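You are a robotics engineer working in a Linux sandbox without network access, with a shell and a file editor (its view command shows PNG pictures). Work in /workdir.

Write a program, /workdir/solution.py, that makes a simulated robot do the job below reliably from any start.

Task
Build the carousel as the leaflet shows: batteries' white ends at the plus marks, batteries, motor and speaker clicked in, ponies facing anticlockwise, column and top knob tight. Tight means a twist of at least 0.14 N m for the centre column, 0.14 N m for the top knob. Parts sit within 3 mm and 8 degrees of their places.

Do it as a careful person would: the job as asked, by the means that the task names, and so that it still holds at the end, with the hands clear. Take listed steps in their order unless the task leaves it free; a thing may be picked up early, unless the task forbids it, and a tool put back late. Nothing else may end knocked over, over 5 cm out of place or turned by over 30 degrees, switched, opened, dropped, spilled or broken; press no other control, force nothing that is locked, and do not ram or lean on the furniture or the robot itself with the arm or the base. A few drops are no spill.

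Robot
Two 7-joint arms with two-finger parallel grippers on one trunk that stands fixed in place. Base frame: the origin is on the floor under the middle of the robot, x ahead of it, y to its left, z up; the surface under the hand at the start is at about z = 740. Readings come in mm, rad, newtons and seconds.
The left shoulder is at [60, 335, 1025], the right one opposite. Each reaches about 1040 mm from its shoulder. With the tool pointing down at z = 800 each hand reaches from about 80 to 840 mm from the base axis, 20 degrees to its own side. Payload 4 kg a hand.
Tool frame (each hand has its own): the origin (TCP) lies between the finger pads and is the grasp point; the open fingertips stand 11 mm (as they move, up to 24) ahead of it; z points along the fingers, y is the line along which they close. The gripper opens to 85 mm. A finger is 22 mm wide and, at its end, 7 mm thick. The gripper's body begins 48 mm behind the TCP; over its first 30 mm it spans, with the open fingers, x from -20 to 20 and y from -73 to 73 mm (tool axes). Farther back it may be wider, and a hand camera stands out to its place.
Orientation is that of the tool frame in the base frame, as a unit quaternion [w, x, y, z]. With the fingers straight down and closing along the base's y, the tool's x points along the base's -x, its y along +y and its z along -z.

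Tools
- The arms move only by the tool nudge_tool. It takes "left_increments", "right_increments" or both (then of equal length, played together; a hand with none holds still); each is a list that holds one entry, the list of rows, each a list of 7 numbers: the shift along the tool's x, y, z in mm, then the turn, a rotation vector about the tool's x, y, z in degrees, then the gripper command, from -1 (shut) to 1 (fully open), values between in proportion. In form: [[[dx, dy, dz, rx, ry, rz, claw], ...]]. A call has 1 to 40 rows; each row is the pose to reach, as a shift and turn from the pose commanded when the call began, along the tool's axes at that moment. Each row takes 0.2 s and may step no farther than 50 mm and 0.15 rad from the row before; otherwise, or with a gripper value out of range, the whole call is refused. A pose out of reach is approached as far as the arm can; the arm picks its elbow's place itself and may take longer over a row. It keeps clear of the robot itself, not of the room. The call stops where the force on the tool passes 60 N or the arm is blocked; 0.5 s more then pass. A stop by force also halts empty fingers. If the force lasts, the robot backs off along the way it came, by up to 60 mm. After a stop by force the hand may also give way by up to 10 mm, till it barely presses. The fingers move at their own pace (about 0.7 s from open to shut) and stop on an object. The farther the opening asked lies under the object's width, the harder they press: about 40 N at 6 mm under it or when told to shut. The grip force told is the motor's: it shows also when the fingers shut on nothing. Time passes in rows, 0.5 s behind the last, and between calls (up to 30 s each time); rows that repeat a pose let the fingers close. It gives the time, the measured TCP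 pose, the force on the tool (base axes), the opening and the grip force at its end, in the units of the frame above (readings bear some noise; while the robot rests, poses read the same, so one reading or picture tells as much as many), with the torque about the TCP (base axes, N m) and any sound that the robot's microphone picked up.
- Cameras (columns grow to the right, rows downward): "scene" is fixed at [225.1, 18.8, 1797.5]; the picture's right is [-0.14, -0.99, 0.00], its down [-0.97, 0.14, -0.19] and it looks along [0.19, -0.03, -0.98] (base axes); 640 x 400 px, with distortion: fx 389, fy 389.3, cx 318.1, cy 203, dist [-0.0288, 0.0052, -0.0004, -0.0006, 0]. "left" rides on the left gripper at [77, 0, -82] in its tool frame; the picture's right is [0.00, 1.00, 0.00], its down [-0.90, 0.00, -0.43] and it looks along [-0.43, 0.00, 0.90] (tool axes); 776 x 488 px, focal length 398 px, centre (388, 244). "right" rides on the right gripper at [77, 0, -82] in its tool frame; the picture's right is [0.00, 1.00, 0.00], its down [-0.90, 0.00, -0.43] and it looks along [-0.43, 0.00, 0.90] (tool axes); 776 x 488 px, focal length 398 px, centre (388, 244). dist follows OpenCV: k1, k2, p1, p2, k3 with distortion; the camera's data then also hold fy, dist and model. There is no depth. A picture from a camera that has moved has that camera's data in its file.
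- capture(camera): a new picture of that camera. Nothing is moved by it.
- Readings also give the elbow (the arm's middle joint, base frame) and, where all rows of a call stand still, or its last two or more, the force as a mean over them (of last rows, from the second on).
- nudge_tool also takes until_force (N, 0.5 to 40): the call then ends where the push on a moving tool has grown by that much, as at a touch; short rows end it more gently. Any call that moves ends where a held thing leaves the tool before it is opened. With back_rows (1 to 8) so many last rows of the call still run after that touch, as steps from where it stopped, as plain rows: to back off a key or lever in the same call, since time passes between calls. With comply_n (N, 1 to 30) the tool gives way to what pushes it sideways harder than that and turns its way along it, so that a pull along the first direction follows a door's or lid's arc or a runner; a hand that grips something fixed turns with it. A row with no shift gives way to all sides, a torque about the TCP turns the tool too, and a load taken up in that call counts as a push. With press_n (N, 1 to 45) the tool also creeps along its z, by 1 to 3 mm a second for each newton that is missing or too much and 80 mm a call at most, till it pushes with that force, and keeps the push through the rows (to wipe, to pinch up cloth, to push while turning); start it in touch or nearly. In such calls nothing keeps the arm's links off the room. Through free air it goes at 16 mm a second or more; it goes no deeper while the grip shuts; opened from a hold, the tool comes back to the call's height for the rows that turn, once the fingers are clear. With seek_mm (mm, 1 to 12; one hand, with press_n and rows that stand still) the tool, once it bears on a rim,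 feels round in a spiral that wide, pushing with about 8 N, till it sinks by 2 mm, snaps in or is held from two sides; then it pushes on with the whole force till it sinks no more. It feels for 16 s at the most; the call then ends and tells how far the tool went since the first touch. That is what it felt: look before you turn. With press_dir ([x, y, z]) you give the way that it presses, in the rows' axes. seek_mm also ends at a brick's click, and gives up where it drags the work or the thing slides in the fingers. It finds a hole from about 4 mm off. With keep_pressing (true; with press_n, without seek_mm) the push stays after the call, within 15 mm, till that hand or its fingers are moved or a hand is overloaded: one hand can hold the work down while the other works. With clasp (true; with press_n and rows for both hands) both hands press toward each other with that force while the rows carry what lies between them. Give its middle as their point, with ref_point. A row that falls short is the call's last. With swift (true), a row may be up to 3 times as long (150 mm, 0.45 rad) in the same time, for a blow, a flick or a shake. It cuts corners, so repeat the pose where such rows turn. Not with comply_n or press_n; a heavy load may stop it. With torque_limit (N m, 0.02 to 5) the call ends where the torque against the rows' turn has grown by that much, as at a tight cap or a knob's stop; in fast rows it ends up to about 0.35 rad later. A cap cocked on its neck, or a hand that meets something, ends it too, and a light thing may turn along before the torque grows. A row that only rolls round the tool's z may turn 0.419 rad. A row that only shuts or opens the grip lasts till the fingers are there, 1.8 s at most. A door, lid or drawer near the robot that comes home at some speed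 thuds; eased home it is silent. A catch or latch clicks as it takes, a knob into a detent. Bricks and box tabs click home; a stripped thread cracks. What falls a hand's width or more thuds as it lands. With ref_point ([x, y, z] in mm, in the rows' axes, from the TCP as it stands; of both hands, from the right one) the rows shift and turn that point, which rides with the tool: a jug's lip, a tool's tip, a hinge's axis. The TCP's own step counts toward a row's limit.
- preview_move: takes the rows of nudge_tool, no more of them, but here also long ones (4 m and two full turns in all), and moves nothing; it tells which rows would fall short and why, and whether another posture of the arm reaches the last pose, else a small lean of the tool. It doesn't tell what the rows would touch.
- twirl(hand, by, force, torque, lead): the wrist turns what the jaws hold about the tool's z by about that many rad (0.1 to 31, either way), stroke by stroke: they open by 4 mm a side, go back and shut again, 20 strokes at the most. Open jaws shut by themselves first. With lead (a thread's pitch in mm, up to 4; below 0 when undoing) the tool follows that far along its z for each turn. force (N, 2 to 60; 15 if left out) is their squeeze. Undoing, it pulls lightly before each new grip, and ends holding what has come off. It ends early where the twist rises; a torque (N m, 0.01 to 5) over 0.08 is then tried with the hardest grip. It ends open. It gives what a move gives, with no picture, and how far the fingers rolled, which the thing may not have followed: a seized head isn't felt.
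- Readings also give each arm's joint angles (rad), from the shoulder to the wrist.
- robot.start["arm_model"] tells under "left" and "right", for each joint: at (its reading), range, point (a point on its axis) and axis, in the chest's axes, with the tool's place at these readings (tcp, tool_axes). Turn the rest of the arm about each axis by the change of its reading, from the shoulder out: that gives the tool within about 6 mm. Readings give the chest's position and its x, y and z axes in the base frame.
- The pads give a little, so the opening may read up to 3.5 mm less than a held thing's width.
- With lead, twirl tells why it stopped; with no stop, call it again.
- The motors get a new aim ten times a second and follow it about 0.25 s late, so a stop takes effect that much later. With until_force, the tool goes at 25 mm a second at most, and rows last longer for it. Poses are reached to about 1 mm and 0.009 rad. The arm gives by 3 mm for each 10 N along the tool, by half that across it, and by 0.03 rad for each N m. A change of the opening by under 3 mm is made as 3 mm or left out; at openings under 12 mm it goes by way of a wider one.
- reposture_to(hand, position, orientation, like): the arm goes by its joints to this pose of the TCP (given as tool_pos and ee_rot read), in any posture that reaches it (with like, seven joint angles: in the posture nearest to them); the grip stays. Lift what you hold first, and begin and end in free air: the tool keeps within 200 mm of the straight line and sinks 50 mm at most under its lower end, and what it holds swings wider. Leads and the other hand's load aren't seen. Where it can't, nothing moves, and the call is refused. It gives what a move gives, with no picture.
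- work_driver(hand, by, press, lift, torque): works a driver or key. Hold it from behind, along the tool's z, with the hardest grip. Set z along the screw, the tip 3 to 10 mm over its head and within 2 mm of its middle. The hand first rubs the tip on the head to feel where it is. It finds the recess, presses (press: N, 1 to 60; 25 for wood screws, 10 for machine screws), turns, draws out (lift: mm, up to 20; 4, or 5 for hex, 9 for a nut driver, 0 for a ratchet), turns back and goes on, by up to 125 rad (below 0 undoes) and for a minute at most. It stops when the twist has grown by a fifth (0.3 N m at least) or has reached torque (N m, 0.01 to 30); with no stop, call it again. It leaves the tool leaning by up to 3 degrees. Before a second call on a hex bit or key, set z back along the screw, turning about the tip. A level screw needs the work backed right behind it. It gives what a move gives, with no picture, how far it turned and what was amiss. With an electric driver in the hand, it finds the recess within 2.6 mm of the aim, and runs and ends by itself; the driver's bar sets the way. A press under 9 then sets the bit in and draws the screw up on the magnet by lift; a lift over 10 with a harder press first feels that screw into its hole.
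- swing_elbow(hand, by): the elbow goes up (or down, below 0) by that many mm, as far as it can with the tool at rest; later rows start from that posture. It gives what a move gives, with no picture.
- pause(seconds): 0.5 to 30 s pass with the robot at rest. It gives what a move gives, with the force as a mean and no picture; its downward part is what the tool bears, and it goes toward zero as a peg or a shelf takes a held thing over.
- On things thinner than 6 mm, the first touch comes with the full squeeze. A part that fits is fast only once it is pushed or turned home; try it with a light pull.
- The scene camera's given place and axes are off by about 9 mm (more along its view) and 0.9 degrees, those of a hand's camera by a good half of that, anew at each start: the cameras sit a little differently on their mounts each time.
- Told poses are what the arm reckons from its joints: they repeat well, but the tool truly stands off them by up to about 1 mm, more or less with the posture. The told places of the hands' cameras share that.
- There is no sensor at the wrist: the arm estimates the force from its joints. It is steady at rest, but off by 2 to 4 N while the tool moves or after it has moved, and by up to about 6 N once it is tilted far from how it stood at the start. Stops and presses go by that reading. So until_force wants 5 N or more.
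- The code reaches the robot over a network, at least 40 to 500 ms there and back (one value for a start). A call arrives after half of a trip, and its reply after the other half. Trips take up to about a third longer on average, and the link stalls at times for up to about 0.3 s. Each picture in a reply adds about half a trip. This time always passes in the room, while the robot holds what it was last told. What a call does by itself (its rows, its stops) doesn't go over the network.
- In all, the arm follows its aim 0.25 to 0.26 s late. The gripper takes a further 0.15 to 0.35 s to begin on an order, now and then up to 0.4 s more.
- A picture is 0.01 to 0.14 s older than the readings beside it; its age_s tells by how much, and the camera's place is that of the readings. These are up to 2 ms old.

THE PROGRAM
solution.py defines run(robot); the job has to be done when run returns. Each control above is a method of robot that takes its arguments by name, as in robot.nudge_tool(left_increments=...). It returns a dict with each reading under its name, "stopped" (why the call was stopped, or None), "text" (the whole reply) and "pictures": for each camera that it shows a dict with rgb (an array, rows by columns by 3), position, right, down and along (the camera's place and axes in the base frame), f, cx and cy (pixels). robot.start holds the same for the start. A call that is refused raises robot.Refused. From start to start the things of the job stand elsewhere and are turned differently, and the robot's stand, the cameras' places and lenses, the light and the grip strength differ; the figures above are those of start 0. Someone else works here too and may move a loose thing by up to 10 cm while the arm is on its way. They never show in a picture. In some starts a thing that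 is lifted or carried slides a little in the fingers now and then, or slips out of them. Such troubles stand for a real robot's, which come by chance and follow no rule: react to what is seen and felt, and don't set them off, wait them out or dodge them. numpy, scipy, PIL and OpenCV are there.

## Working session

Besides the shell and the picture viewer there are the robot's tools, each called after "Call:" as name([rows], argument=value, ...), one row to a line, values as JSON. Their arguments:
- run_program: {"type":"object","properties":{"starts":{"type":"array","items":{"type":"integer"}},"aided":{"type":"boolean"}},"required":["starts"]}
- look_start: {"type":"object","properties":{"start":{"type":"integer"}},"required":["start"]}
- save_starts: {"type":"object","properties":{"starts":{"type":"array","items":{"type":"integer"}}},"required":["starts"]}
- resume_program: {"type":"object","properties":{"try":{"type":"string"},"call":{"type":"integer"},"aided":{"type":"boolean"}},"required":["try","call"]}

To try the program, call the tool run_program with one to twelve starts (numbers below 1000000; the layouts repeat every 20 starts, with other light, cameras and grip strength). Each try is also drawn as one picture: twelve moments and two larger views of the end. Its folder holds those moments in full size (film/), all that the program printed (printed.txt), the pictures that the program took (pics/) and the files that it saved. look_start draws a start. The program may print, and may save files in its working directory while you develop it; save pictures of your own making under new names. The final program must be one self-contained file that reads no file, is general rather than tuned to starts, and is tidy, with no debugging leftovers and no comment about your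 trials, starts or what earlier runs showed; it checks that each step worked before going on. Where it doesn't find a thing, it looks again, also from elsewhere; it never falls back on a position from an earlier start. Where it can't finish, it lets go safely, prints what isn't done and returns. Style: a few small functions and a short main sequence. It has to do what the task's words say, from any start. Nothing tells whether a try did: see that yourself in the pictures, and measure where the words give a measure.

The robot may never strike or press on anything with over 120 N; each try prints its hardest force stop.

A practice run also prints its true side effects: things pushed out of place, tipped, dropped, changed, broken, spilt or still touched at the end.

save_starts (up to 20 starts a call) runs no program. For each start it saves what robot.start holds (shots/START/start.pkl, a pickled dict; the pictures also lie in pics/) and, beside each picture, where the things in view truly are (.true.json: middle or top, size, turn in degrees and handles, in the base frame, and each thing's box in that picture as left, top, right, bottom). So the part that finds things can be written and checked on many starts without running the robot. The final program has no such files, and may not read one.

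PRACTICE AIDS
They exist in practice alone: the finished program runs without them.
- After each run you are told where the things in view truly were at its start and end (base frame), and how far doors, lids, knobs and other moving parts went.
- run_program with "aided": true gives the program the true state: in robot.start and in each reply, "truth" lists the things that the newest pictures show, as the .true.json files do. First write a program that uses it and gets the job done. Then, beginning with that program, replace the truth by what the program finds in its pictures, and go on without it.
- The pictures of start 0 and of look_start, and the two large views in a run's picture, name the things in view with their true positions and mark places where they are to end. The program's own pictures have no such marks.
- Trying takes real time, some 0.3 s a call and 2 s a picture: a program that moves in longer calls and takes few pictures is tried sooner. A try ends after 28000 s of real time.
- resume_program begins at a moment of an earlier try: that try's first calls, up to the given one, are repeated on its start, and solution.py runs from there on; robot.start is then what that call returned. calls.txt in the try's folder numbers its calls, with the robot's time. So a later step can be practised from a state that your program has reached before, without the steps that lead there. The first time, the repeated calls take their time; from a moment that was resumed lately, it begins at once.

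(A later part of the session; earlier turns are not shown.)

```bash
cd /workdir/dev && cat src/e_bench.py
```

```text
# ---------------------------------------------------------------- the bench

MAP_CORNER, MAP_CELL, MAP_SHAPE = np.array([0.0, -1000.0]), 2.0, (1000, 700)
SURVEY = [(400, 400, 0), (560, 420, 25), (640, 170, 25), (480, 140, 20), (400, 130, 0)]
WIDER_SURVEY = [(380, 560, 0), (520, 600, 20), (720, 400, 25), (560, 280, 10), (560, 0, 10), (330, 270, 0)]


@dataclass(eq=False)
class Thing:
    """A thing on the table, how often it has been missed and pushed, and the grips that have failed on it."""
    kind: Kind
    pose: np.ndarray
    built: bool = False
    handled: bool = False
    misses: int = 0
    pushes: int = 0
    failed: list = field(default_factory=list)

    @property
    def fallen(self):
        return bool(self.kind.core) and tilt_of(self.pose) > 25

    @property
    def upper_side(self):
        """The heading, in its own frame, of the side that is on top when it has fallen. The motor only rolls."""
        return heading(self.pose[2, :2] * (self.kind is not MOTOR, 1))

    @property
    def corners(self):
        return apply(self.pose, np.vstack(self.kind.solids))


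class Bench:
    """The two arms and what is known to be on the table."""

    def __init__(self, robot):
        self.arms = [Arm(robot, "left"), Arm(robot, "right")]
        self.things, self.views, self.home = [], {}, None

    def loose(self, kind):
        return [thing for thing in self.things if thing.kind is kind and not thing.built]

    def built(self, kind):
        for thing in self.things:
            if thing.kind is kind and thing.built:
                return thing
        raise Trouble(f"the {kind.name} was not found")

    def lacking(self, kind):
        return kind.count > sum(thing.kind is kind and (thing.built or not thing.misses) for thing in self.things)

    def rivals(self, thing):
        return [other for other in self.things
                if other.kind is thing.kind and other is not thing and (other.built or not other.misses)]

    def free_seats(self, thing):
        seats = [self.built(step.anchor).pose @ step.seat for step in STEPS if step.kind is thing.kind]
        return [seat for seat in seats if all(apart(seat, rival.pose) > 12 for rival in self.rivals(thing))]

    def above(self, thing):
        """The parts that are built on top of this one."""
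        return [other for other in self.things if thing.built and other.built and other.pose[2, 3] > thing.pose[2, 3]]

    def update(self, thing, T):
        """Notes a measured pose and tells how far it is from the one before. What is already built moves as one."""
        before, T = thing.pose, nearest_turn(thing.kind, T, thing.pose)
        for other in self.things:
            if other is thing or (other.built and thing.built):
                other.pose, other.misses = T @ inv(before) @ other.pose, 0
        return norm(to_step(inv(before) @ T))

    def build(self, thing, T):
        """Notes a part as built. With the last of a kind, what was mistaken for that kind is forgotten."""
        thing.pose, thing.built = T, True
        if sum(other.kind is thing.kind and other.built for other in self.things) == thing.kind.count:
            self.things = [other for other in self.things if other not in self.loose(thing.kind)]

    def relief(self, margin, without=None):
        """A function that tells how high points are above the things below them, each grown by the margin."""
        heights = np.full(MAP_SHAPE, TABLE, np.float32)
        solids = [apply(thing.pose, s) for thing in self.things if thing is not without for s in thing.kind.solids]
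        for solid in sorted(solids, key=lambda s: s[:, 2].max()):
            grown = (solid[:, None, :2] + ring(margin, 0, 8)[:, :2]).reshape(-1, 2)
            hull = cv2.convexHull(((grown - MAP_CORNER) / MAP_CELL).round().astype(np.int32))
            cv2.fillConvexPoly(heights, hull, float(solid[:, 2].max()))

        def gaps(points):
            cells = np.clip(((points[:, :2] - MAP_CORNER) / MAP_CELL).round(), 0, np.flip(MAP_SHAPE) - 1).astype(int)
            return points[:, 2] - heights[cells[:, 1], cells[:, 0]]

        return gaps

    def on_leaflet(self, T, half_width=215):
        """Tells whether a pose lies on or behind the leaflet, whose pictures look like parts."""
        places = [(inv(leaflet.pose) @ T)[:2, 3] for leaflet in self.loose(LEAFLET)]
        return any(x > -3 and abs(y) < half_width for x, y in places)

    def ground(self, T):
        """The height of the table, or of the plate that lies on it, at this place."""
        for plate in self.loose(CELL_REST) + self.loose(PONY_STAND):
            corner = plate.kind.solids[0].max(axis=0)
            if (abs((inv(plate.pose) @ T)[:2, 3]) < corner[:2]).all():
                return TABLE + corner[2]
        return TABLE


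def nearest_turn(kind, T, like):
    """Of the poses that look the same as T, the one that is turned most like another."""
    turn = yaw_of(inv(T) @ like)
    return T @ pose(yaw=kind.period * round(turn / kind.period) if kind.period else turn)


# ---------------------------------------------------------------- getting about

def detour(bench, arm, goal, stride):
    """A way to the goal that is bent to lead the held part over the bare table rather than over other things."""
    def cost(places):
        if places[:, 0].min() < min(350, *straight[:, 0] - 1) or (places[:, 1] * arm.sign).min() < -MAX_ACROSS:
            return np.inf
        beyond = np.maximum(0, norm(places - arm.shoulder[:2], axis=1) - REACH + 30)
        heights = -gaps(np.insert(places, 2, TABLE, axis=1))
        return norm(np.gradient(places, axis=0), axis=1) @ (12 + beyond + heights + 40 * (heights > 0))

    gaps, t = bench.relief(arm.load.kind.radius + 14, arm.load), np.linspace(0, 1, 40)[:, None]
    straight = np.linspace(arm.aim[:2, 3], goal[:2, 3], len(t))
    pulls = np.vstack([ring(r, 0, n) for r, n in ((0, 1), (90, 8), (190, 10), (310, 12))])[:, :2]
    places = min((straight + 3 * t * (1 - t) * (u + t * (v - u)) for u, v in product(pulls, pulls)), key=cost)
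    gone = np.cumsum(np.r_[0, norm(np.diff(places, axis=0), axis=1)])
    way = [arm.aim] + arm.path(arm.aim, goal, stride * (apart(arm.aim, goal) + 1) / (gone[-1] + 1))
    xs, ys = (np.interp(np.linspace(0, gone[-1], len(way)), gone, along) for along in places.T)
    return [arm.join(np.r_[x, y, arm.split(T)[2:]]) for x, y, T in zip(xs, ys, way)]


def lifted(bench, arm, way, opening):
    """The way, raised over everything on the table. A part is lifted late and lowered early, so that it stays low."""
    points = np.vstack([hand_points(arm.width), hand_points(opening)])
    if arm.load:
        points = np.vstack([points, apply(arm.hold, np.vstack(arm.load.kind.solids))])
    gaps = bench.relief(14, arm.load)
    needs = [max(T[2, 3] + 15 - gaps(apply(T, points)).min() for T in [a] + arm.path(a, b, 10))
             for a, b in pairwise(way)]
    needs = np.maximum(needs, min(way[0][2, 3], way[-1][2, 3]))
    for k, T in enumerate(way):
        height = min(max(needs[:k + 1]), max(needs[max(0, k - 1):])) if arm.load else max(*needs, T[2, 3])
        yield arm.within_reach(pose(z=height - T[2, 3]) @ T)


def cross(bench, arm, goal, opening=None):
    """Takes the hand up, across and down to the goal."""
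    stride = 20 if arm.load else 40
    way = detour(bench, arm, goal, stride - 2) if arm.load else [arm.aim] + arm.path(arm.aim, goal, stride - 2)
    way = list(lifted(bench, arm, way, opening or arm.width))
    if way[0][2, 3] > arm.aim[2, 3] + 0.5:
        arm.slide(way[0], 0.75 * stride)
    arm.opening = opening or arm.opening
    across = [T for a, b in pairwise([arm.aim] + way[1:]) for T in arm.path(a, b, stride)]
    arm.follow(across + [way[-1]] + arm.path(way[-1], goal, 0.75 * stride) + [goal])


def park(bench, arm):
    rest = arm.join(np.array([370, 560 * arm.sign, TABLE + 290, 0, 0, 0]))
    if norm(arm.aim - rest) > 20:
        cross(bench, arm, rest)
    if arm.winding > 30:
        arm.unwind()


def travel(bench, arm, goal, opening=None):
    """Takes the hand to the goal, with the other arm out of the way. A wound-up arm is unwound first."""
    for other in bench.arms:
        if other is not arm or arm.winding > 110:
            park(bench, other)
    cross(bench, arm, goal, opening)


def view_from(bench, arm, tool, pivot=0.0):
    """A picture from this pose of the tool, which is raised over what is there and leaned into reach."""
    tool = pose(z=max(0, 20 - bench.relief(10)(apply(tool, hand_points(80))).min())) @ tool
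    travel(bench, arm, arm.within_reach(tool, pivot), 80)
    return arm.look()


def views_around(bench, arm, place, heights, offset):
    """Pictures of a place from four sides."""
    return [view_from(bench, arm, arm.join(np.r_[place[:2, 3], TABLE + height, 0, 0, roll]) @ pose(offset), height)
            for roll, height in zip((-135, -45, 45, 135), heights * 2)]


# ---------------------------------------------------------------- finding things

def search(bench, kind, z, least):
    """Hits for a kind in the survey's pictures, each with a score from all pictures that show its place."""
    views = bench.views.values()
    for view in views:
        for score, T in detect(view, kind, view.camera[:2, 3], 420, z):
            if score > 0.9 * least:
                others = [likeness(v, kind, T) for v in views if v.clear[v.cells(v.project(T[:3, 3]))]]
                yield (0.6 * score + 0.4 * np.mean(others + [score])) * on_table(view, kind, T), T


def take_stock(bench, kinds, least):
    """Looks in the survey's pictures for the things of these kinds whose places are not known."""
    def worth(kind, score, T):
        near = {thing.kind for thing in bench.things if apart(T, thing.pose) < max(kind.radius, thing.kind.radius)}
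        score -= max([0] + [apart(T, thing.pose) - 450 for thing in bench.things if thing.kind is BASE]) / 600
        if kind in near or bench.on_leaflet(T):
            return 0
        return score / 2 if kind in PARTS and (near & set(PARTS) or bench.on_leaflet(T, np.inf)) else score

    for kind in filter(bench.lacking, kinds):
        hits = list(search(bench, kind, TABLE + 5 * (kind is PONY), least))
        while hits and bench.lacking(kind):
            score, T = hits.pop(np.argmax([worth(kind, *hit) for hit in hits]))
            if worth(kind, score, T) > least:
                note('found', kind.name, worth(kind, score, T), T[:2, 3])
                bench.things.append(Thing(kind, T, built=kind is BASE))


def survey(bench, kinds):
    """Looks the table over for these kinds. If one is lacking, it looks from more places and takes fainter hits."""
    for stations in (SURVEY, WIDER_SURVEY):
        for arm in [arm for arm in bench.arms if (arm, stations[-1]) not in bench.views]:
            for x, y, lean in stations:
                tool = arm.join(np.array([x, y * arm.sign, TABLE + 285, 0, 0, 0])) @ pose(pitch=lean)
                bench.views[arm, (x, y, lean)] = view_from(bench, arm, tool)
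            arm.mat = mat_colour([bench.views[arm, station] for station in SURVEY])
        take_stock(bench, kinds, 0.5)
        note('missing', [k.name for k in kinds if bench.lacking(k)])
        if not any(map(bench.lacking, kinds)):
            return
    take_stock(bench, [kind for kind in kinds if kind in PARTS], 0.22)


def calibrate(bench, arm):
    """Works out how the hand's camera truly sits, from pictures of one large part from four sides."""
    large = [bench.built(BASE), *bench.loose(TURNTABLE), *bench.loose(CANOPY)]
    target = min(large, key=lambda thing: (thing.misses, norm(thing.pose[:3, 3] - arm.shoulder)))
    target.misses += 1
    views = views_around(bench, arm, target.pose, (160, 190), -20)
    hits = [detect(view, target.kind, target.pose[:2, 3], 60) for view in views]
    if not all(hits):
        raise Trouble(f"the {target.kind.name} is not where it was")
    seen = [hit[0][1] for hit in hits]
    start = pose(*np.mean(seen, axis=0)[:3, 3], yaw_of(seen[-1]))
    shift = np.mean([(start - T)[:3, 3] @ view.told[:3, :3] for T, view in zip(seen, views)], axis=0)
    before = arm.mount

    def model(numbers):
        arm.mount = pose(*shift) @ before @ from_step(numbers[:6])
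        target.pose = start @ pose(*numbers[6:8], yaw=numbers[8])
        return [(view, moved(target.kind.edges, target.pose)) for view in views]

    _, share = solve(model, (5, 5, 5, 1, 1, 1, 20, 20, 20), 24)
    note('calib', arm.side, target.kind.name, to_step(arm.mount), share)
    if share < 0.75:
        arm.mount = before
        raise Trouble("the camera could not be calibrated")
    target.misses = 0


def guesses(bench, view, thing):
    """Rough poses for a thing, from its known place outward."""
    if thing.built:
        yield thing.pose
    z = thing.pose[2, 3] if thing.built else bench.ground(thing.pose)
    for span in (12, 130):
        for score, T in detect(view, thing.kind, thing.pose[:2, 3], span, z):
            taken = any(apart(T, rival.pose) < 12 for rival in bench.rivals(thing))
            if score > 0.25 and not taken and not bench.on_leaflet(T):
                yield T


def sight(bench, view, thing):
    """Measures an upright thing in a close picture. Tells how far it is from where it was thought to be."""
    kind, view = thing.kind, view.behind(bench.above(thing) + [other for other in bench.rivals(thing) if other.built])
    for guess in guesses(bench, view, thing):
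        starts = guess @ LOOKALIKES[GEAR] if kind is GEAR else [guess]
        T, share = max((refine([view], kind, start) for start in starts), key=lambda fit: fit[1])
        note('sight', kind.name, likeness(view, kind, T), share, to_step(inv(thing.pose) @ nearest_turn(kind, T, thing.pose)), view=view, kind=kind, T=T)
        if share > 0.45 and (kind.radius > 40 or share + likeness(view, kind, T) > 0.9):
            return bench.update(thing, T)
    return np.inf


def sight_all_round(bench, views, thing):
    """Measures a loose part, however it lies, in pictures from four sides. Tells how far it has moved."""
    def worth(fit):
        colours = [rate(views, spots, fit[0][None])[1][0] for spots in (kind.spots, kind.core or kind.spots)]
        return 0 if bench.on_leaflet(fit[0] @ pose(z=kind.height / 2)) else fit[1] + max(colours) / 2

    kind, rivals = thing.kind, bench.rivals(thing)
    views = [view.behind(rivals) for view in views]
    rough = [thing.pose] + bench.free_seats(thing)
    rough.extend(T for view in views for T in islice(guesses(bench, view, thing), 1))
    for topples in {False, bool(kind.core)}:
        rough.extend(detect_fallen(views, kind, topples, thing.pose[:2, 3], 150, [rival.pose for rival in rivals]))
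    for _ in range(2):
        starts = varied(np.array(rough), LOOKALIKES.get(kind, [np.eye(4)]))
        fit = max((refine(views, kind, T, (5, 5, 3, 4, 4, 10), reach) for T in starts for reach in (8, 14)), key=worth)
        rough = [fit[0]]
    T = dot_side(views, fit[0]) if kind is MOTOR else fit[0]
    [note('round', kind.name, fit[1], worth(fit), T[:3, 3], tilt_of(T), view=v, kind=kind, T=T) for v in views]
    return bench.update(thing, T if tilt_of(T) > 3 else level(T)) if worth(fit) > 0.68 else np.inf


SIDESTEPS = [(0, 0, 0), (45, 25, -10), (-35, -30, -25), (0, 0, -10)]


def view_of(bench, arm, thing, tool, sidestep):
    """A picture of a thing from above, with the hand turned as in this pose."""
    height = max(85, 1.8 * thing.kind.radius, thing.kind.height + 55)
    over = pose(*apply(thing.pose, (0, 0, height)) - tool[:3, 3]) @ tool
    return view_from(bench, arm, over @ pose(*sidestep), height / 2)


def look_all_round(bench, arm, thing):
    middle, heights = thing.pose @ pose(z=thing.kind.height / 2), (150, 210 if thing.misses else 150)
    return sight_all_round(bench, views_around(bench, arm, middle, heights, 10), thing)


def inspect(bench, arm, thing, tool):
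    """Measures where a thing is, if need be from several places. Tells whether that is about where it was."""
    as_it_was = thing.built or not thing.handled and not thing.misses and tilt_of(thing.pose) < 3
    change = np.inf
    for sidestep in SIDESTEPS * int(as_it_was):
        if change == np.inf:
            change = sight(bench, view_of(bench, arm, thing, tool, sidestep), thing)
    if change == np.inf and not thing.built:
        change = look_all_round(bench, arm, thing)
    if change == np.inf:
        thing.misses += 1
        raise Trouble(f"the {thing.kind.name} is not where it was")
    return change < 15


def find_again(bench, kind, anchor):
    """Looks for parts of this kind that were let go of, and over the whole table if they or the anchor are lost."""
    for thing in bench.loose(kind):
        if thing.handled and thing.misses < 2:
            arm = min(bench.arms, key=lambda arm: norm(thing.pose[:3, 3] - arm.shoulder))
            if look_all_round(bench, arm, thing) == np.inf:
                thing.misses += 1
            if apart(thing.pose, anchor.pose) < 150:
                sight(bench, view_of(bench, arm, anchor, arm.aim, SIDESTEPS[0]).behind([thing]), anchor)
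    if anchor.misses or all(thing.misses > 1 for thing in bench.loose(kind)):
        bench.views.clear()
        survey(bench, [kind])
    if anchor.misses:
        hits = search(bench, anchor.kind, anchor.pose[2, 3], 0.4)
        bench.update(anchor, max(hits, key=lambda hit: hit[0], default=(0, anchor.pose))[1])
```

```bash
cd /workdir/dev && cat src/f_job.py src/z_shim.py
```

```text
# ---------------------------------------------------------------- choosing a grip

LEANS = (0, 4, -4, 8, -8, 14, -14, 20, -20)
CRAMPED = 100.0
IMPOSSIBLE = 1000.0


@dataclass
class Plan:
    """A move of a thing: the tool's pose in the thing's frame, the width gripped (none in a push) and its last pose."""
    cost: float
    thing: Thing = None
    arm: Arm = None
    grip: np.ndarray = None
    width: float = 0.0
    target: np.ndarray = None
    final: bool = False


def cheapest(plans):
    return min(plans, key=lambda plan: plan.cost, default=Plan(np.inf))


def dearer(plan, by):
    return replace(plan, cost=plan.cost + by)


def opening_for(thing, width):
    """A part that has been handled is measured from all sides, and may lie in a tight spot."""
    return width + (7 if thing.handled else 14)


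def grip_at(kind, turn, lean, along=0.0, aside=0.0, lower=0.0):
    """The tool's pose in a part's frame, told against the place where the fingertips usually go."""
    tips = pose(*kind.tips) @ pose(along, 0, 9 * abs(np.sin(np.radians(lean))) - lower, turn)
    return tips @ pose(aside, pitch=180 + lean) @ pose(z=-TIP)


def upright_grips(thing, step):
    """Ways to grip a thing for a step, or just to shift it: the tool's pose in its frame, the width and a cost."""
    kind = thing.kind
    leans = [0] if step and step.fastening == "screw" else LEANS
    for lean, aside in product(leans, (0, 6, -6) if thing.handled and not step else [0]):
        for turn, skew in product(kind.grips, range(-kind.leeway, kind.leeway + 1, 15)):
            yield grip_at(kind, turn + skew, lean, 0, aside), kind.width, (skew / 17) ** 2 + abs(aside)
        for (along, turn, width), flip in product(() if step else kind.spare_grips, (0, 180)):
            yield grip_at(kind, turn + flip, lean, along, aside), width, 3 + abs(aside) / 3


def fallen_grips(thing):
    """The same for a fallen thing. A squat one is taken round its middle, a long one aslant."""
    kind = thing.kind
    if kind.squat:
        for turn, lean in product(range(0, 360, 90), LEANS):
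            axes = pose(yaw=yaw_of(thing.pose @ pose(yaw=thing.upper_side + 90)) + turn)
            low, high = np.percentile(apply(inv(axes), thing.corners), (0, 100), axis=0)
            tool = axes @ pose(*(low + high) / 2, pitch=180 + lean) @ pose(z=3 - TIP)
            yield inv(thing.pose) @ tool, high[1] - low[1], 0
        return
    for side, lean, lower in product((1, -1), range(20, 91, 5), range(0, kind.shank + 1, 15)):
        raised = 11 * np.cos(np.radians(lean)) - min(kind.width / 2 + 1.5, 9.3)
        yield grip_at(kind, thing.upper_side + 90 - 90 * side, side * lean, 0, side * raised, lower), kind.width, lower / 8


def pose_cost(arm, T, rise, points, tight, roomy):
    """How awkward it is for the arm to come straight down to this pose."""
    stretch, lean = arm.stretch(pose(z=rise) @ T), tilt_of(T @ DOWN)
    bearing, roll = heading(T[:3, 3] - arm.shoulder), abs(arm.split(T)[5])
    if not 300 < stretch < REACH or roll > MAX_ROLL - 3 or lean > 58 or -arm.sign * T[1, 3] > MAX_ACROSS:
        return IMPOSSIBLE
    touching, near = ((gaps(apply(T, points)) < 0).sum() for gaps in (tight, roomy))
    return (max(0, stretch - 680) / 20 + (roll / 100) ** 4 + max(0, -arm.sign * bearing - 45) / 8 + lean / 4
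            + CRAMPED * (touching > 0) + 3 * min(30, touching) + 0.2 * near)


def plan_move(bench, thing, target, step=None):
    """The best way for one arm to take the thing to the target, or to a pose that looks the same."""
    def putting_cost(arm, T, width):
        key = arm, width, tuple(T.round(3).flat)
        if key not in known:
            known[key] = pose_cost(arm, T, step.entry if step else 15, hand_points(width + 4.5), *reliefs)
        return known[key]

    reliefs, known, picks = (bench.relief(0.5, thing), bench.relief(10, thing)), {}, []
    for arm, (grip, width, cost) in product(bench.arms, fallen_grips(thing) if thing.fallen else upright_grips(thing, step)):
        cost += pose_cost(arm, thing.pose @ grip, 25, hand_points(opening_for(thing, width)), *reliefs)
        for change in [pose(z=-TIP) @ inv(grip) @ failed @ pose(z=TIP) for failed in thing.failed]:
            cost += 9 * (abs(change[1, 1]) > 0.85 and norm(change[:3, 3]) < 8)
        picks.append(Plan(cost, thing, arm, grip, width, final=bool(step)))
    ends = [target @ pose(yaw=spin) for spin in range(0, 360 if tilt_of(target) < 3 else 1, thing.kind.period or 15)]
    best = Plan(np.inf)
    for plan, end in product(sorted(picks, key=lambda plan: plan.cost), ends):
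        if plan.cost < min(best.cost, IMPOSSIBLE):
            best = cheapest([best, dearer(replace(plan, target=end), putting_cost(plan.arm, end @ plan.grip, plan.width))])
    return best


def free_places(bench, thing, near, radius):
    """A few places, well apart, where the bare mat has room for the thing."""
    places, gaps = lattice(range(340, 661, 20), range(-400, 401, 20), TABLE), bench.relief(8, thing)
    disc = np.vstack([ring(r, 0, 16) for r in np.linspace(5, radius + 15, 5)])
    bare = np.max([np.prod(spot_match([view], TABLE_TOP, disc, places), axis=0) for view in bench.views.values()], axis=0)
    chosen = []
    for place in sorted(places[bare > 0.85], key=lambda place: apart(place, near)):
        if gaps(apply(place, disc[:, :3])).min() > -1 and all(apart(place, other) > 50 for other in chosen):
            chosen.append(place)
    return chosen[:8]


def plan_relays(bench, thing, step, seat):
    """Moves that stand the thing on the mat, where it can be gripped anew for the step."""
    start = thing.pose
    for place in free_places(bench, thing, pose(480), thing.kind.radius):
        for turn in range(0, thing.kind.period or 1, 60):
            first = plan_move(bench, thing, place @ pose(yaw=yaw_of(start) + turn))
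            if first.cost < IMPOSSIBLE:
                thing.pose = first.target
                second, thing.pose = plan_move(bench, thing, seat, step), start
                yield dearer(first, second.cost + 10)


def plan_layings(bench, thing):
    """Moves that lay a fallen thing crosswise in the open. A squat one is tipped toward upright on the way, if it can be."""
    kind, tilt = thing.kind, tilt_of(thing.pose)
    places = free_places(bench, thing, pose(520), max(kind.radius, kind.height / 2 - 10))
    for pitch, cost in [(max(0, tilt - 70), 0), (tilt, 28)] if kind.squat else [(90, 0)]:
        lying = pose(pitch=pitch) @ pose(z=-kind.height / 2, yaw=180 - thing.upper_side)
        height = max(16 * kind.squat, -apply(lying, np.vstack(kind.solids))[:, 2].min())
        for place, turn in product(places, (90, -90)):
            yield dearer(plan_move(bench, thing, place @ pose(z=height, yaw=turn) @ lying), cost)


def plan_pushes(bench, thing):
    """Moves that push a thing out of a tight spot with the shut fingertips."""
    def overlap(gaps, move):
        return (gaps(foot + move) < 0).mean()

    tight, roomy, wide = (bench.relief(margin, thing) for margin in (0.5, 10, 25))
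    foot = np.insert(thing.corners[:, :2], 2, max(TABLE, thing.corners[:, 2].min()) + 2.5, axis=1)
    for bearing, length in product(range(0, 360, 15), (25, 70)):
        way = pose(*(foot.min(0) + foot.max(0)) / 2, bearing)
        moves, behind = np.linspace(0, length, 6)[:, None] * way[:3, 0], apply(inv(way), foot)[:, 0].min() - 14
        cost = 40 * sum(overlap(tight, move) for move in moves[1:]) + 30 * overlap(wide, moves[-1]) - length / 10
        for arm, turn, lean in product(bench.arms, range(0, 360, 90), (0, 20, -20)):
            tool = way @ pose(behind, 0, abs(lean) / 5, turn, 180 + lean) @ pose(z=-TIP)
            strain = max(pose_cost(arm, pose(*move) @ tool, 25, hand_points(0), tight, roomy) for move in moves)
            yield Plan(cost + strain, thing, arm, inv(thing.pose) @ tool, target=pose(*moves[-1]) @ thing.pose)


def plan_fitting(bench, thing, step):
    """The best first move toward the step's seat: straight there, by way of the mat, or out of a tight spot."""
    seat = bench.built(step.anchor).pose @ step.seat
    hides_seat = thing.kind.radius > 40 and apart(thing.pose, seat) < 100
    plan = Plan(np.inf) if thing.fallen or hides_seat else plan_move(bench, thing, seat, step)
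    if plan.cost > 22:
        plan = cheapest([plan, *plan_relays(bench, thing, step, seat)])
    if plan.cost > 55 and thing.fallen:
        plan = cheapest([plan, dearer(cheapest(plan_layings(bench, thing)), 55)])
    bother = 95 + 20 * thing.pushes - 40 * len(thing.failed)
    if plan.cost > bother and thing.handled:
        plan = cheapest([plan, dearer(cheapest(plan_pushes(bench, thing)), max(0, bother))])
    return plan


def plan_step(bench, step):
    """The best first move for the handiest part that the step can use. One that has been handled is seen to first."""
    things = bench.loose(step.kind)
    plans = [plan for thing in things if (plan := plan_fitting(bench, thing, step)).cost < IMPOSSIBLE]
    if not plans:
        for thing in things:
            thing.misses += 2
        raise Trouble(f"no {step.kind.name} was found within reach")
    return min(plans, key=lambda plan: (plan.thing.misses, not plan.thing.handled, plan.cost))


# ---------------------------------------------------------------- handling

PITCH = 1.0
TIGHT = 0.14
NUDGES = [(0, 0), (-0.7, 0), (0.7, 0), (-1.6, 0), (1.6, 0), (0, 0), (0, 0.8), (0, -0.8), (0, 1.6), (0, -1.6),
          (-2.6, 0), (2.6, 0)]


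def shut_on(arm, kind, width):
    arm.set_fingers(0)
    if abs(arm.width - width) > 3:
        raise Trouble(f"the fingers missed the {kind.name}")


def approach(bench, plan, opening):
    """Brings the fingers gently down beside the thing. Beside a fallen one they go as deep as they can."""
    arm, thing = plan.arm, plan.thing
    goal = thing.pose @ plan.grip
    points = apply(goal, hand_points(opening))
    height = max(thing.corners[:, 2].max() - points[:, 2].min(), -bench.relief(2, thing)(points).min())
    thing.handled = True
    arm.set_fingers(opening)
    travel(bench, arm, arm.within_reach(pose(z=height + 8) @ goal))
    if arm.slide(pose(z=-2.5 * thing.fallen) @ goal, 5, settle=1, until_force=10) and arm.tool[2, 3] > goal[2, 3] + 3:
        raise Trouble(f"the fingers met something beside the {thing.kind.name}")


def push(bench, plan):
    plan.thing.pushes += 1
    approach(bench, plan, 0)
    plan.arm.slide(plan.target @ plan.grip, 5, until_force=8)
    plan.thing.pose, plan.thing.failed = plan.arm.tool @ inv(plan.grip), []


def pick(bench, plan, lift=True):
    arm, thing = plan.arm, plan.thing
    thing.failed.append(plan.grip)
    approach(bench, plan, max(13, opening_for(thing, plan.width)))
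    shut_on(arm, thing.kind, plan.width)
    arm.load, arm.hold, arm.span, arm.clicked, thing.failed = thing, inv(plan.grip), plan.width, False, []
    note('gripped', thing.kind.name, arm.width, arm.reading('grasp_force'))
    if lift:
        arm.rise(22, 8)


def release(arm):
    """Lets go and draws the fingers up clear of the thing."""
    kind = arm.unload().kind
    arm.set_fingers(max(arm.width + 4.5, 13))
    arm.rise(kind.height - kind.tips[2] + 8)


def check_hold(arm, view):
    """Measures how the part sits in the fingers: as it was gripped, or slid if that fits the picture better."""
    kind, held, pads = arm.load.kind, view.tool @ arm.hold, view.tool @ pose(z=TIP - 5)
    T, share = refine([view], kind, held, (3, 0.5, 0.15, 0.5, 1, 3), 8, pads)
    for reach, sunk in product((8, 14, 24), range(0, kind.shank // 2 + 1, 7)):
        slid, better = refine([view], kind, held @ pose(z=-sunk), (3, 0.7, 2, 1.5, 5, 6), reach, pads)
        if better > share + 0.05:
            T, share = slid, better
    note('hold', kind.name, to_step(inv(pads) @ T @ inv(held) @ pads), share, view=view, kind=kind, T=T)
    if share > 0.35:
        arm.hold = inv(view.tool) @ T
    view.hide(kind.solids, view.tool @ arm.hold)


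def put_down(bench, arm, place):
    thing = arm.load
    travel(bench, arm, arm.within_reach(pose(z=20) @ place @ inv(arm.hold)))
    check_hold(arm, arm.look())
    arm.slide(arm.within_reach(pose(z=8) @ place @ inv(arm.hold)), settle=2)
    arm.sink(pose(z=-15) @ arm.aim, 6)
    release(arm)
    thing.pose = place


def relocate(bench, plan):
    """Moves a thing to another place on the table."""
    if plan.width:
        pick(bench, plan)
        put_down(bench, plan.arm, plan.target)
    else:
        push(bench, plan)


def line_up(bench, arm, step, seat):
    """Holds the part just above its seat, by a picture of both. Returns the tool's pose with the part seated."""
    anchor = bench.built(step.anchor)
    for height in (12, 20, 12):
        travel(bench, arm, arm.within_reach(pose(z=step.entry + height) @ anchor.pose @ seat @ inv(arm.hold)))
        view = arm.look()
        check_hold(arm, view)
        if step.kind.radius > 40 or sight(bench, view, anchor) < 10:
            return nearest_turn(step.kind, anchor.pose @ seat, arm.aim @ arm.hold) @ inv(arm.hold)
    anchor.misses += 1
    raise Trouble(f"the {step.anchor.name} is not where it was")


def insert(bench, arm, step, seat):
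    """Lowers the part into its seat, trying a little to each side if it catches."""
    for nudge in NUDGES:
        goal = line_up(bench, arm, step, seat) @ pose(*nudge)
        arm.slide(pose(z=step.entry) @ goal, settle=2)
        arm.sink(pose(z=-9) @ goal, 6 if step.fastening else 10)
        note('insert', step.kind.name, nudge, arm.tool[:3, 3] - goal[:3, 3], arm.clicked, 'z', (arm.tool @ arm.hold)[2, 3] - TABLE)
        if -5 < arm.tool[2, 3] - goal[2, 3] < step.slack or arm.clicked:
            return
    raise Trouble(f"the {step.kind.name} did not go in")


def click_in(arm):
    """Presses the part home: in the grip, rubbing it to and fro if it catches, and then with the closed fingertips."""
    kind, start = arm.load.kind, arm.aim
    for shift in (0, 2, -2):
        if not arm.clicked and kind is not MOTOR:
            arm.sink(pose(z=-18) @ start @ pose(shift), 24, 1.5)
    release(arm)
    for force in (25, 32, 39):
        if not arm.clicked:
            above = arm.aim
            arm.set_fingers(0)
            arm.sink(pose(z=-10 - 0.65 * force) @ above, force, 1.5)
            arm.slide(above)
    if not arm.clicked:
        raise Trouble(f"the {kind.name} did not click in")


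def press_and_turn(arm, axis, sweep, limit):
    """Turns clockwise about the upright axis, pressing so that the base stays put. Tells whether the limit came."""
    start = pose(z=arm.tool[2, 3] - arm.aim[2, 3] - 5) @ arm.aim
    turns = np.r_[0, np.linspace(0, sweep, int(sweep / 8.3) + 2)]
    return arm.follow([axis @ pose(z=-PITCH * a / 360, yaw=-a) @ inv(axis) @ start for a in turns], torque_limit=limit)


def screw_down(arm):
    """Turns the part stroke by stroke till it is tight.

    The twist is the torque that goes when the fingers open. Once they slip, it reads about 0.6 of what they gave.
    """
    kind, axis, height, twists = arm.unload().kind, level(arm.aim @ arm.hold), arm.tool[2, 3], []
    for _ in range(32):
        roll = arm.split(arm.aim)[5]
        stiff = twists and twists[-1] > 0.5 * TIGHT
        if stiff or press_and_turn(arm, axis, max(1, roll + MAX_ROLL - 20), 0.22):
            press_and_turn(arm, axis, 15, 0.7)
        loaded, rolled = arm.reading("moment")[2], arm.split(arm.aim)[5]
        arm.set_fingers(kind.width + 8)
        twists.append(loaded - arm.reading("moment")[2])
        note('stroke', roll, arm.split(arm.tool)[[2, 5]], height, 'twist', twists[-1])
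        if twists[-1] > 1.3 * TIGHT or sum(twist > 0.7 * TIGHT for twist in twists[-4:]) == 4:
            arm.rise(kind.height - kind.tips[2] + 13)
            return
        height -= PITCH * (roll - rolled) / 360
        arm.slide(arm.join(np.r_[axis[:2, 3], height, 0, 0, rolled if rolled > -60 else MAX_ROLL - 5]))
        shut_on(arm, kind, kind.width)
    raise Trouble(f"the {kind.name} did not get tight")


def fasten(arm, step):
    """Clicks or screws the part in, and lets it go. A part that may be on its thread is not picked up again."""
    if step.fastening == "click":
        click_in(arm)
    elif step.fastening == "screw":
        try:
            screw_down(arm)
        except Trouble as trouble:
            raise Failure(trouble) from trouble
    else:
        release(arm)


def is_seated(bench, arm, step, seat, thing):
    """Tells whether a picture shows the part in its seat."""
    anchor = bench.built(step.anchor)
    for sidestep in SIDESTEPS:
        thing.pose = anchor.pose @ seat
        view = view_of(bench, arm, thing, arm.aim, sidestep)
        if thing.kind.radius < 40:
            sight(bench, view.behind([thing]), anchor)
        T, share = refine([view], thing.kind, anchor.pose @ seat, (20, 20, 0, 0, 0, 3))
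        miss = to_step(inv(anchor.pose @ seat) @ T)
        note('confirm', miss, share, view=view, kind=thing.kind, T=T)
        if share > 0.4 and norm(miss[:2]) < 3 + thing.kind.radius // 40 * 3 and abs(miss[5]) < 8:
            return True
    return False


# ---------------------------------------------------------------- the job

TRIES = 9


def bring_near(bench):
    """Shifts the base a little if no arm could well stand upright over the finished carousel."""
    def stretch(T):
        return min(arm.stretch(T @ pose(z=215) @ DOWN) for arm in bench.arms)

    base = bench.built(BASE)
    gaps = bench.relief(6, base)
    places = [pose(*shift) @ bench.home for r in (0, 20, 30, 40) for shift in ring(r, 0)[:, :2]]
    places = [T for T in places if gaps(apply(T, ring(BASE.radius, 0, 90)[:, :3])).min() > -1]
    place = min(places + [base.pose], key=stretch)
    if stretch(base.pose) > max(REACH - 15, stretch(place) + 5):
        plan = plan_move(bench, base, place)
        note('near', stretch(base.pose), stretch(place), plan.cost)
        if plan.cost < 30:
            inspect(bench, plan.arm, base, base.pose @ plan.grip)
            relocate(bench, plan)


def prepare(bench, step):
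    """Gets a part into a place from which it can go straight to its seat. Returns that plan and the seat on the anchor."""
    anchor = bench.built(step.anchor)
    for _ in range(8):
        find_again(bench, step.kind, anchor)
        plan = plan_step(bench, step)
        note('plan', step.kind.name, plan.arm.side, plan.cost, plan.final, plan.width, plan.arm.split(plan.thing.pose @ plan.grip).round(), plan.arm.split(plan.target @ plan.grip).round())
        seat = inv(anchor.pose) @ plan.target
        if plan.final and (step.kind.radius > 40 or step is STEPS[0]):
            if not inspect(bench, plan.arm, anchor, plan.target @ plan.grip):
                continue
        if not inspect(bench, plan.arm, plan.thing, plan.thing.pose @ plan.grip):
            continue
        if plan.final:
            return plan, seat
        relocate(bench, plan)
    raise Trouble(f"the {step.kind.name} could not be gripped as it is needed")


def fit_part(bench, step):
    """Takes a loose part to its seat, fastens it there and checks it."""
    if step.kind in (BATTERY, GEAR):
        bring_near(bench)
    plan, seat = prepare(bench, step)
    away = norm((inv(bench.built(step.anchor).pose @ seat) @ plan.thing.pose)[:3, 3])
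    on_thread = step.fastening == "screw" and away < step.slack
    pick(bench, plan, lift=not on_thread)
    if not on_thread:
        insert(bench, plan.arm, step, seat)
    fasten(plan.arm, step)
    if not is_seated(bench, plan.arm, step, seat, plan.thing):
        if not step.fastening:
            raise Trouble(f"the {step.kind.name} is not in its place")
        print(f"The {step.kind.name} was felt to be fast, but no picture confirms its place.")
    bench.build(plan.thing, bench.built(step.anchor).pose @ seat)


def get_ready(bench):
    """Calibrates both cameras on the large parts, and then finds everything."""
    bench.views.clear()
    survey(bench, [BASE, TURNTABLE, CANOPY, COLUMN, LEAFLET])
    for arm in reversed(bench.arms):
        calibrate(bench, arm)
    bench.things.clear()
    survey(bench, PARTS + FIXTURES)
    bench.home = bench.built(BASE).pose


def set_aside(bench, arm):
    """Sets the held thing down on a free place of the mat or, if the way there is blocked, leaves it where it is."""
    thing = arm.load
    reliefs = bench.relief(0.5, thing), bench.relief(10, thing)
    places = [thing.pose] if thing.pose[2, 3] < TABLE + 2 and tilt_of(thing.pose) < 3 else []
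    for place in free_places(bench, thing, arm.aim, thing.kind.radius):
        places += [place @ pose(yaw=turn) for turn in range(0, 360, 45)]
    costs = [pose_cost(arm, T @ inv(arm.hold), 20, hand_points(arm.width + 14), *reliefs) for T in places]
    try:
        put_down(bench, arm, places[np.argmin(np.maximum(costs, 15))] if places else level(thing.pose))
    finally:
        if arm.load:
            arm.unload()


def let_go(bench):
    for arm in bench.arms:
        if arm.load:
            set_aside(bench, arm)
        elif arm.opening == 0:
            arm.set_fingers(arm.width + 13)


def persist(bench, action, *arguments):
    """Runs the action; after any trouble it lets go and begins anew."""
    for _ in range(TRIES):
        try:
            let_go(bench)
            return action(bench, *arguments)
        except Trouble as trouble:
            print(f"Trouble: {trouble}.")
    raise Failure(f"{TRIES} tries did not work")


def run(robot):
    bench, to_do = Bench(robot), list(STEPS)
    try:
        persist(bench, get_ready)
        while to_do:
            persist(bench, fit_part, to_do[0])
            to_do.pop(0)
        print("The carousel is built.")
    except Failure as failure:
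        print(f"Giving up, as {failure}. Not done: {', '.join(step.kind.name for step in to_do)}.")
    for arm in bench.arms:
        with suppress(Failure):
            persist(bench, park, arm)


# ---- practice shim ----
import pickle as _pickle, traceback as _tb
np.set_printoptions(precision=2, suppress=True, linewidth=200)
_N = [0]; _NOTES = []
def note(*a, view=None, kind=None, T=None):
    text = f'{_N[0]:4d} ' + ' '.join(f'{x:.2f}' if isinstance(x, (float, np.floating)) else str(x) for x in a)
    if not _NOTES: _NOTES.extend([open('notes.txt', 'w'), open('notes.pkl', 'wb')])
    _NOTES[0].write(text + '\n'); _NOTES[0].flush()
    if view is not None:
        _pickle.dump((text, view.n, view.arm.mount, view.arm.mat, view.arm.width, kind.name, T), _NOTES[1]); _NOTES[1].flush()
_print = print
def print(*a):
    note('PRINT', *a); _print(_N[0], *a)
_vinit = View.__init__
def _vi(s, *a):
    _vinit(s, *a); s.n = _N[0]
View.__init__ = _vi
def debug_hold(arm):
    arm.look()
class _Log:
    def __init__(s, robot):
        s.r = robot; s.Refused = robot.Refused; s.start = robot.start; s.f = open('log.pkl', 'wb')
        s.put('start', {}, robot.start)
    def put(s, name, kw, r):
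        if isinstance(r, dict):
            r = dict(r); r['pictures'] = {c: {k: v for k, v in p.items() if k != 'rgb'} for c, p in (r.get('pictures') or {}).items()}
            for l in r['text'].split('\n'):
                if l and not l.startswith(('t:', 'left_', 'right_', 'chest', 'taken')) and 'allow a turn' not in l and 'as much as was asked' not in l: note('   >', l[:230])
        _pickle.dump((name, kw, r), s.f); s.f.flush()
    def __getattr__(s, name):
        def call(**kw):
            _N[0] += 1
            try: r = getattr(s.r, name)(**kw)
            except s.Refused as e:
                s.put(name, kw, str(e)); raise
            s.put(name, kw, r); return r
        return call
_run = run
def run(robot):
    try: _run(_Log(robot))
    except Trouble as e: print('TROUBLE', e)
```

Call:
run_program(starts=[74,76,77,78,79,65], aided=true)

```text
start 74: the program ran to its end; ended at 2678 s after 921 calls; force stops 0; side effects: none; picture: runs/038_start74/film.png
truly, at the start (base frame, mm): carousel base middle [694.0, 55.0, 768.0], turned -92.0 degrees; crown gear middle [606.0, -397.0, 748.0], turned 132.0 degrees; turntable middle [709.0, 265.0, 748.0], turned -106.0 degrees; pony middle [445.0, 308.0, 787.0], turned -73.0 degrees; pony middle [465.0, 245.0, 787.0], turned -73.0 degrees; pony middle [484.0, 182.0, 787.0], turned -73.0 degrees; pony middle [493.0, 323.0, 787.0], turned -73.0 degrees; pony middle [513.0, 260.0, 787.0], turned -73.0 degrees; pony middle [532.0, 197.0, 787.0], turned -73.0 degrees; striped canopy middle [656.0, -193.0, 760.0], turned 176.0 degrees; collar middle [786.0, -328.0, 744.0], turned 64.0 degrees; battery middle [454.0, -170.0, 747.0], turned -82.0 degrees; battery middle [465.0, -231.0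, 747.0], turned 90.0 degrees; carousel motor middle [430.0, -42.0, 747.0], turned 163.0 degrees; speaker middle [524.0, 54.0, 746.0], turned 167.0 degrees; centre column middle [704.0, -337.0, 801.0], turned -114.0 degrees
truly, at the end (base frame, mm): carousel base middle [665.0, 76.0, 768.0], turned -93.0 degrees; turntable middle [664.0, 77.0, 778.0], turned -153.0 degrees; pony middle [617.0, 52.0, 816.0], turned -63.0 degrees; striped canopy middle [664.0, 76.0, 872.0], turned -154.0 degrees; collar middle [664.0, 76.0, 896.0], turned 90.0 degrees; top knob middle [665.0, 76.0, 915.0], turned -143.0 degrees; bridge plate middle [597.0, -595.0, 746.0], turned -93.0 degrees; green plug middle [627.0, 630.0, 747.0], turned -90.0 degrees; pony stand middle [488.0, 253.0, 747.0], turned -73.0 degrees; winch case middle [697.0, -590.0, 763.0], turned -88.0 degrees
116 Trouble: the motor slipped out of the fingers.
183 Trouble: the fingers missed the turntable.
351 Trouble: the pony slipped out of the fingers.
506 Trouble: the pony is not where it was.
563 Trouble: the pony is not where it was.
629 Trouble: the pony is not where it was.
920 The carousel is built.

start 76: the program ran to its end; ended at 1056 s after 433 calls; force stops 0; side effects: none; picture: runs/038_start76/film.png
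truly, at the start (base frame, mm): carousel base middle [588.0, 94.0, 768.0], turned -105.0 degrees; crown gear middle [381.0, -200.0, 748.0], turned 165.0 degrees; turntable middle [627.0, 325.0, 748.0], turned -34.0 degrees; pony middle [331.0, 269.0, 787.0], turned -87.0 degrees; pony middle [335.0, 203.0, 787.0], turned -87.0 degrees; pony middle [338.0, 137.0, 787.0], turned -87.0 degrees; pony middle [381.0, 271.0, 787.0], turned -87.0 degrees; pony middle [385.0, 205.0, 787.0], turned -87.0 degrees; pony middle [388.0, 139.0, 787.0], turned -87.0 degrees; striped canopy middle [600.0, -154.0, 760.0], turned -76.0 degrees; collar middle [468.0, -150.0, 744.0], turned 171.0 degrees; battery middle [501.0, -376.0, 747.0], turned 150.0 degrees; battery middle [391.0, -278.0, 747.0], turned 90.0 degrees; carousel motor middle [407.0, -32.0, 747.0], turned 101.0 degrees; speaker middle [443.0, 110.0, 746.0], turned 165.0 degrees; centre column middle [665.0, -296.0, 801.0], turned -95.0 degrees
truly, at the end (base frame, mm): carousel base middle [592.0, 96.0, 768.0], turned -106.0 degrees; turntable middle [592.0, 96.0, 778.0], turned -105.0 degrees; pony middle [540.0, 82.0, 816.0], turned -75.0 degrees; pony middle [554.0, 134.0, 816.0], turned -135.0 degrees; striped canopy middle [592.0, 96.0, 872.0], turned -46.0 degrees; collar middle [592.0, 96.0, 896.0], turned -178.0 degrees; top knob middle [592.0, 96.0, 915.0], turned -117.0 degrees; bridge plate middle [497.0, -595.0, 746.0], turned -93.0 degrees; green plug middle [527.0, 630.0, 747.0], turned -90.0 degrees; winch case middle [597.0, -590.0, 763.0], turned -88.0 degrees
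432 The carousel is built.

start 77: the program ran to its end; ended at 893 s after 389 calls; force stops 0; side effects: none; picture: runs/038_start77/film.png
truly, at the start (base frame, mm): carousel base middle [555.0, 71.0, 768.0], turned -180.0 degrees; crown gear middle [477.0, -344.0, 748.0], turned 164.0 degrees; turntable middle [570.0, 329.0, 748.0], turned -127.0 degrees; pony middle [357.0, 323.0, 787.0], turned -80.0 degrees; pony middle [369.0, 258.0, 787.0], turned -80.0 degrees; pony middle [380.0, 193.0, 787.0], turned -80.0 degrees; pony middle [407.0, 332.0, 787.0], turned -80.0 degrees; pony middle [418.0, 267.0, 787.0], turned -80.0 degrees; pony middle [429.0, 202.0, 787.0], turned -80.0 degrees; striped canopy middle [540.0, -154.0, 760.0], turned -95.0 degrees; collar middle [291.0, -309.0, 744.0], turned 25.0 degrees; battery middle [349.0, 51.0, 747.0], turned 84.0 degrees; battery middle [277.0, -144.0, 747.0], turned -55.0 degrees; carousel motor middle [424.0, -21.0, 747.0], turned 178.0 degrees; speaker middle [412.0, 56.0, 746.0], turned 123.0 degrees; centre column middle [630.0, -300.0, 801.0], turned -80.0 degrees
truly, at the end (base frame, mm): carousel base middle [554.0, 72.0, 768.0], turned -179.0 degrees; turntable middle [554.0, 72.0, 778.0], turned -120.0 degrees; pony middle [526.0, 119.0, 816.0], turned -149.0 degrees; pony middle [500.0, 72.0, 816.0], turned -89.0 degrees; striped canopy middle [553.0, 73.0, 872.0], turned -60.0 degrees; collar middle [554.0, 72.0, 896.0], turned 71.0 degrees; top knob middle [554.0, 72.0, 915.0], turned -96.0 degrees; bridge plate middle [447.0, -595.0, 746.0], turned -93.0 degrees; winch case middle [547.0, -590.0, 763.0], turned -88.0 degrees; pony stand middle [393.0, 263.0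, 747.0], turned -80.0 degrees
388 The carousel is built.

start 78: the program ran to its end; ended at 1089 s after 440 calls; force stops 0; side effects: none; picture: runs/038_start78/film.png
truly, at the start (base frame, mm): carousel base middle [607.0, -37.0, 768.0], turned -87.0 degrees; crown gear middle [471.0, -511.0, 748.0], turned -43.0 degrees; turntable middle [679.0, 168.0, 748.0], turned -170.0 degrees; pony middle [446.0, 266.0, 787.0], turned -103.0 degrees; pony middle [431.0, 202.0, 787.0], turned -103.0 degrees; pony middle [416.0, 138.0, 787.0], turned -103.0 degrees; pony middle [495.0, 255.0, 787.0], turned -103.0 degrees; pony middle [479.0, 191.0, 787.0], turned -103.0 degrees; pony middle [464.0, 126.0, 787.0], turned -103.0 degrees; striped canopy middle [600.0, -283.0, 760.0], turned 7.0 degrees; collar middle [569.0, -437.0, 744.0], turned 70.0 degrees; battery middle [555.0, 103.0, 747.0], turned -142.0 degrees; battery middle [467.0, 59.0, 747.0], turned -94.0 degrees; carousel motor middle [440.0, -74.0, 747.0], turned -125.0 degrees; speaker middle [420.0, -22.0, 746.0], turned 171.0 degrees; centre column middle [561.0, -396.0, 801.0], turned -79.0 degrees
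truly, at the end (base frame, mm): carousel base middle [607.0, -38.0, 768.0], turned -87.0 degrees; turntable middle [607.0, -38.0, 778.0], turned -148.0 degrees; pony middle [604.0, 16.0, 816.0], turned -179.0 degrees; pony middle [561.0, -67.0, 816.0], turned -57.0 degrees; pony middle [558.0, -15.0, 816.0], turned -118.0 degrees; pony middle [609.0, -92.0, 816.0], turned 3.0 degrees; striped canopy middle [607.0, -37.0, 872.0], turned 31.0 degrees; collar middle [607.0, -37.0, 896.0], turned 106.0 degrees; centre column middle [607.0, -38.0, 847.0], turned -68.0 degrees; top knob middle [607.0, -38.0, 915.0], turned 125.0 degrees; green plug middle [577.0, 530.0, 747.0], turned -90.0 degrees; bridge plate middle [547.0, -695.0, 746.0], turned -93.0 degrees; winch case middle [647.0, -690.0, 763.0], turned -88.0 degrees
110 Trouble: the motor slipped out of the fingers.
285 Trouble: the pony slipped out of the fingers.
439 The carousel is built.

start 79: the program ran to its end; ended at 1004 s after 436 calls; force stops 0; side effects: none; picture: runs/038_start79/film.png
truly, at the start (base frame, mm): carousel base middle [620.0, -33.0, 768.0], turned 0.0 degrees; crown gear middle [660.0, -448.0, 748.0], turned 5.0 degrees; turntable middle [601.0, 165.0, 748.0], turned -94.0 degrees; pony middle [391.0, 238.0, 787.0], turned -107.0 degrees; pony middle [372.0, 175.0, 787.0], turned -107.0 degrees; pony middle [353.0, 112.0, 787.0], turned -107.0 degrees; pony middle [439.0, 224.0, 787.0], turned -107.0 degrees; pony middle [420.0, 160.0, 787.0], turned -107.0 degrees; pony middle [401.0, 97.0, 787.0], turned -107.0 degrees; striped canopy middle [618.0, -260.0, 760.0], turned 91.0 degrees; collar middle [334.0, -165.0, 744.0], turned 87.0 degrees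; battery middle [484.0, -532.0, 747.0], turned 146.0 degrees; battery middle [407.0, -362.0, 747.0], turned 92.0 degrees; carousel motor middle [492.0, -191.0, 747.0], turned -59.0 degrees; speaker middle [484.0, -107.0, 746.0], turned 19.0 degrees; centre column middle [472.0, -354.0, 801.0], turned -81.0 degrees
truly, at the end (base frame, mm): carousel base middle [622.0, -30.0, 768.0], turned -1.0 degrees; turntable middle [623.0, -30.0, 778.0], turned -61.0 degrees; pony middle [596.0, 17.0, 816.0], turned -151.0 degrees; pony middle [677.0, -31.0, 816.0], turned 88.0 degrees; pony middle [649.0, -77.0, 816.0], turned 30.0 degrees; pony middle [650.0, 16.0, 816.0], turned 149.0 degrees; pony middle [569.0, -30.0, 816.0], turned -92.0 degrees; pony middle [595.0, -77.0, 816.0], turned -31.0 degrees; striped canopy middle [622.0, -31.0, 872.0], turned 118.0 degrees; collar middle [622.0, -31.0, 896.0], turned 84.0 degrees; centre column middle [622.0, -30.0, 847.0], turned -70.0 degrees; top knob middle [622.0, -30.0, 915.0], turned -66.0 degrees; green plug middle [527.0, 530.0, 747.0], turned -90.0 degrees; winch case middle [597.0, -690.0, 763.0], turned -88.0 degrees
435 The carousel is built.

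start 65: the program ran to its end; ended at 933 s after 395 calls; force stops 0; side effects: none; picture: runs/038_start65/film.png
truly, at the start (base frame, mm): carousel base middle [595.0, 105.0, 768.0], turned 92.0 degrees; crown gear middle [305.0, 264.0, 748.0], turned -75.0 degrees; turntable middle [593.0, 405.0, 748.0], turned 60.0 degrees; pony middle [362.0, 472.0, 787.0], turned -79.0 degrees; pony middle [374.0, 408.0, 787.0], turned -79.0 degrees; pony middle [387.0, 343.0, 787.0], turned -79.0 degrees; pony middle [411.0, 482.0, 787.0], turned -79.0 degrees; pony middle [423.0, 417.0, 787.0], turned -79.0 degrees; pony middle [436.0, 352.0, 787.0], turned -79.0 degrees; striped canopy middle [613.0, -88.0, 760.0], turned -5.0 degrees; collar middle [457.0, 31.0, 744.0], turned -109.0 degrees; battery middle [457.0, -127.0, 747.0], turned -93.0 degrees; battery middle [328.0, -250.0, 747.0], turned -31.0 degrees; carousel motor middle [277.0, 138.0, 747.0], turned 9.0 degrees; speaker middle [451.0, 182.0, 746.0], turned 137.0 degrees; centre column middle [502.0, -210.0, 801.0], turned -109.0 degrees
truly, at the end (base frame, mm): carousel base middle [598.0, 102.0, 768.0], turned 92.0 degrees; turntable middle [598.0, 102.0, 778.0], turned 31.0 degrees; pony middle [599.0, 48.0, 816.0], turned 2.0 degrees; pony middle [552.0, 74.0, 816.0], turned -57.0 degrees; striped canopy middle [597.0, 102.0, 872.0], turned 27.0 degrees; collar middle [597.0, 102.0, 896.0], turned -97.0 degrees; centre column middle [598.0, 102.0, 847.0], turned -113.0 degrees; top knob middle [598.0, 102.0, 915.0], turned 95.0 degrees; bridge plate middle [447.0, -495.0, 746.0], turned -93.0 degrees; pony stand middle [398.0, 412.0, 747.0], turned -79.0 degrees;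 winch case middle [547.0, -490.0, 763.0], turned -88.0 degrees; green plug middle [477.0, 730.0, 747.0], turned -90.0 degrees
394 The carousel is built.
```

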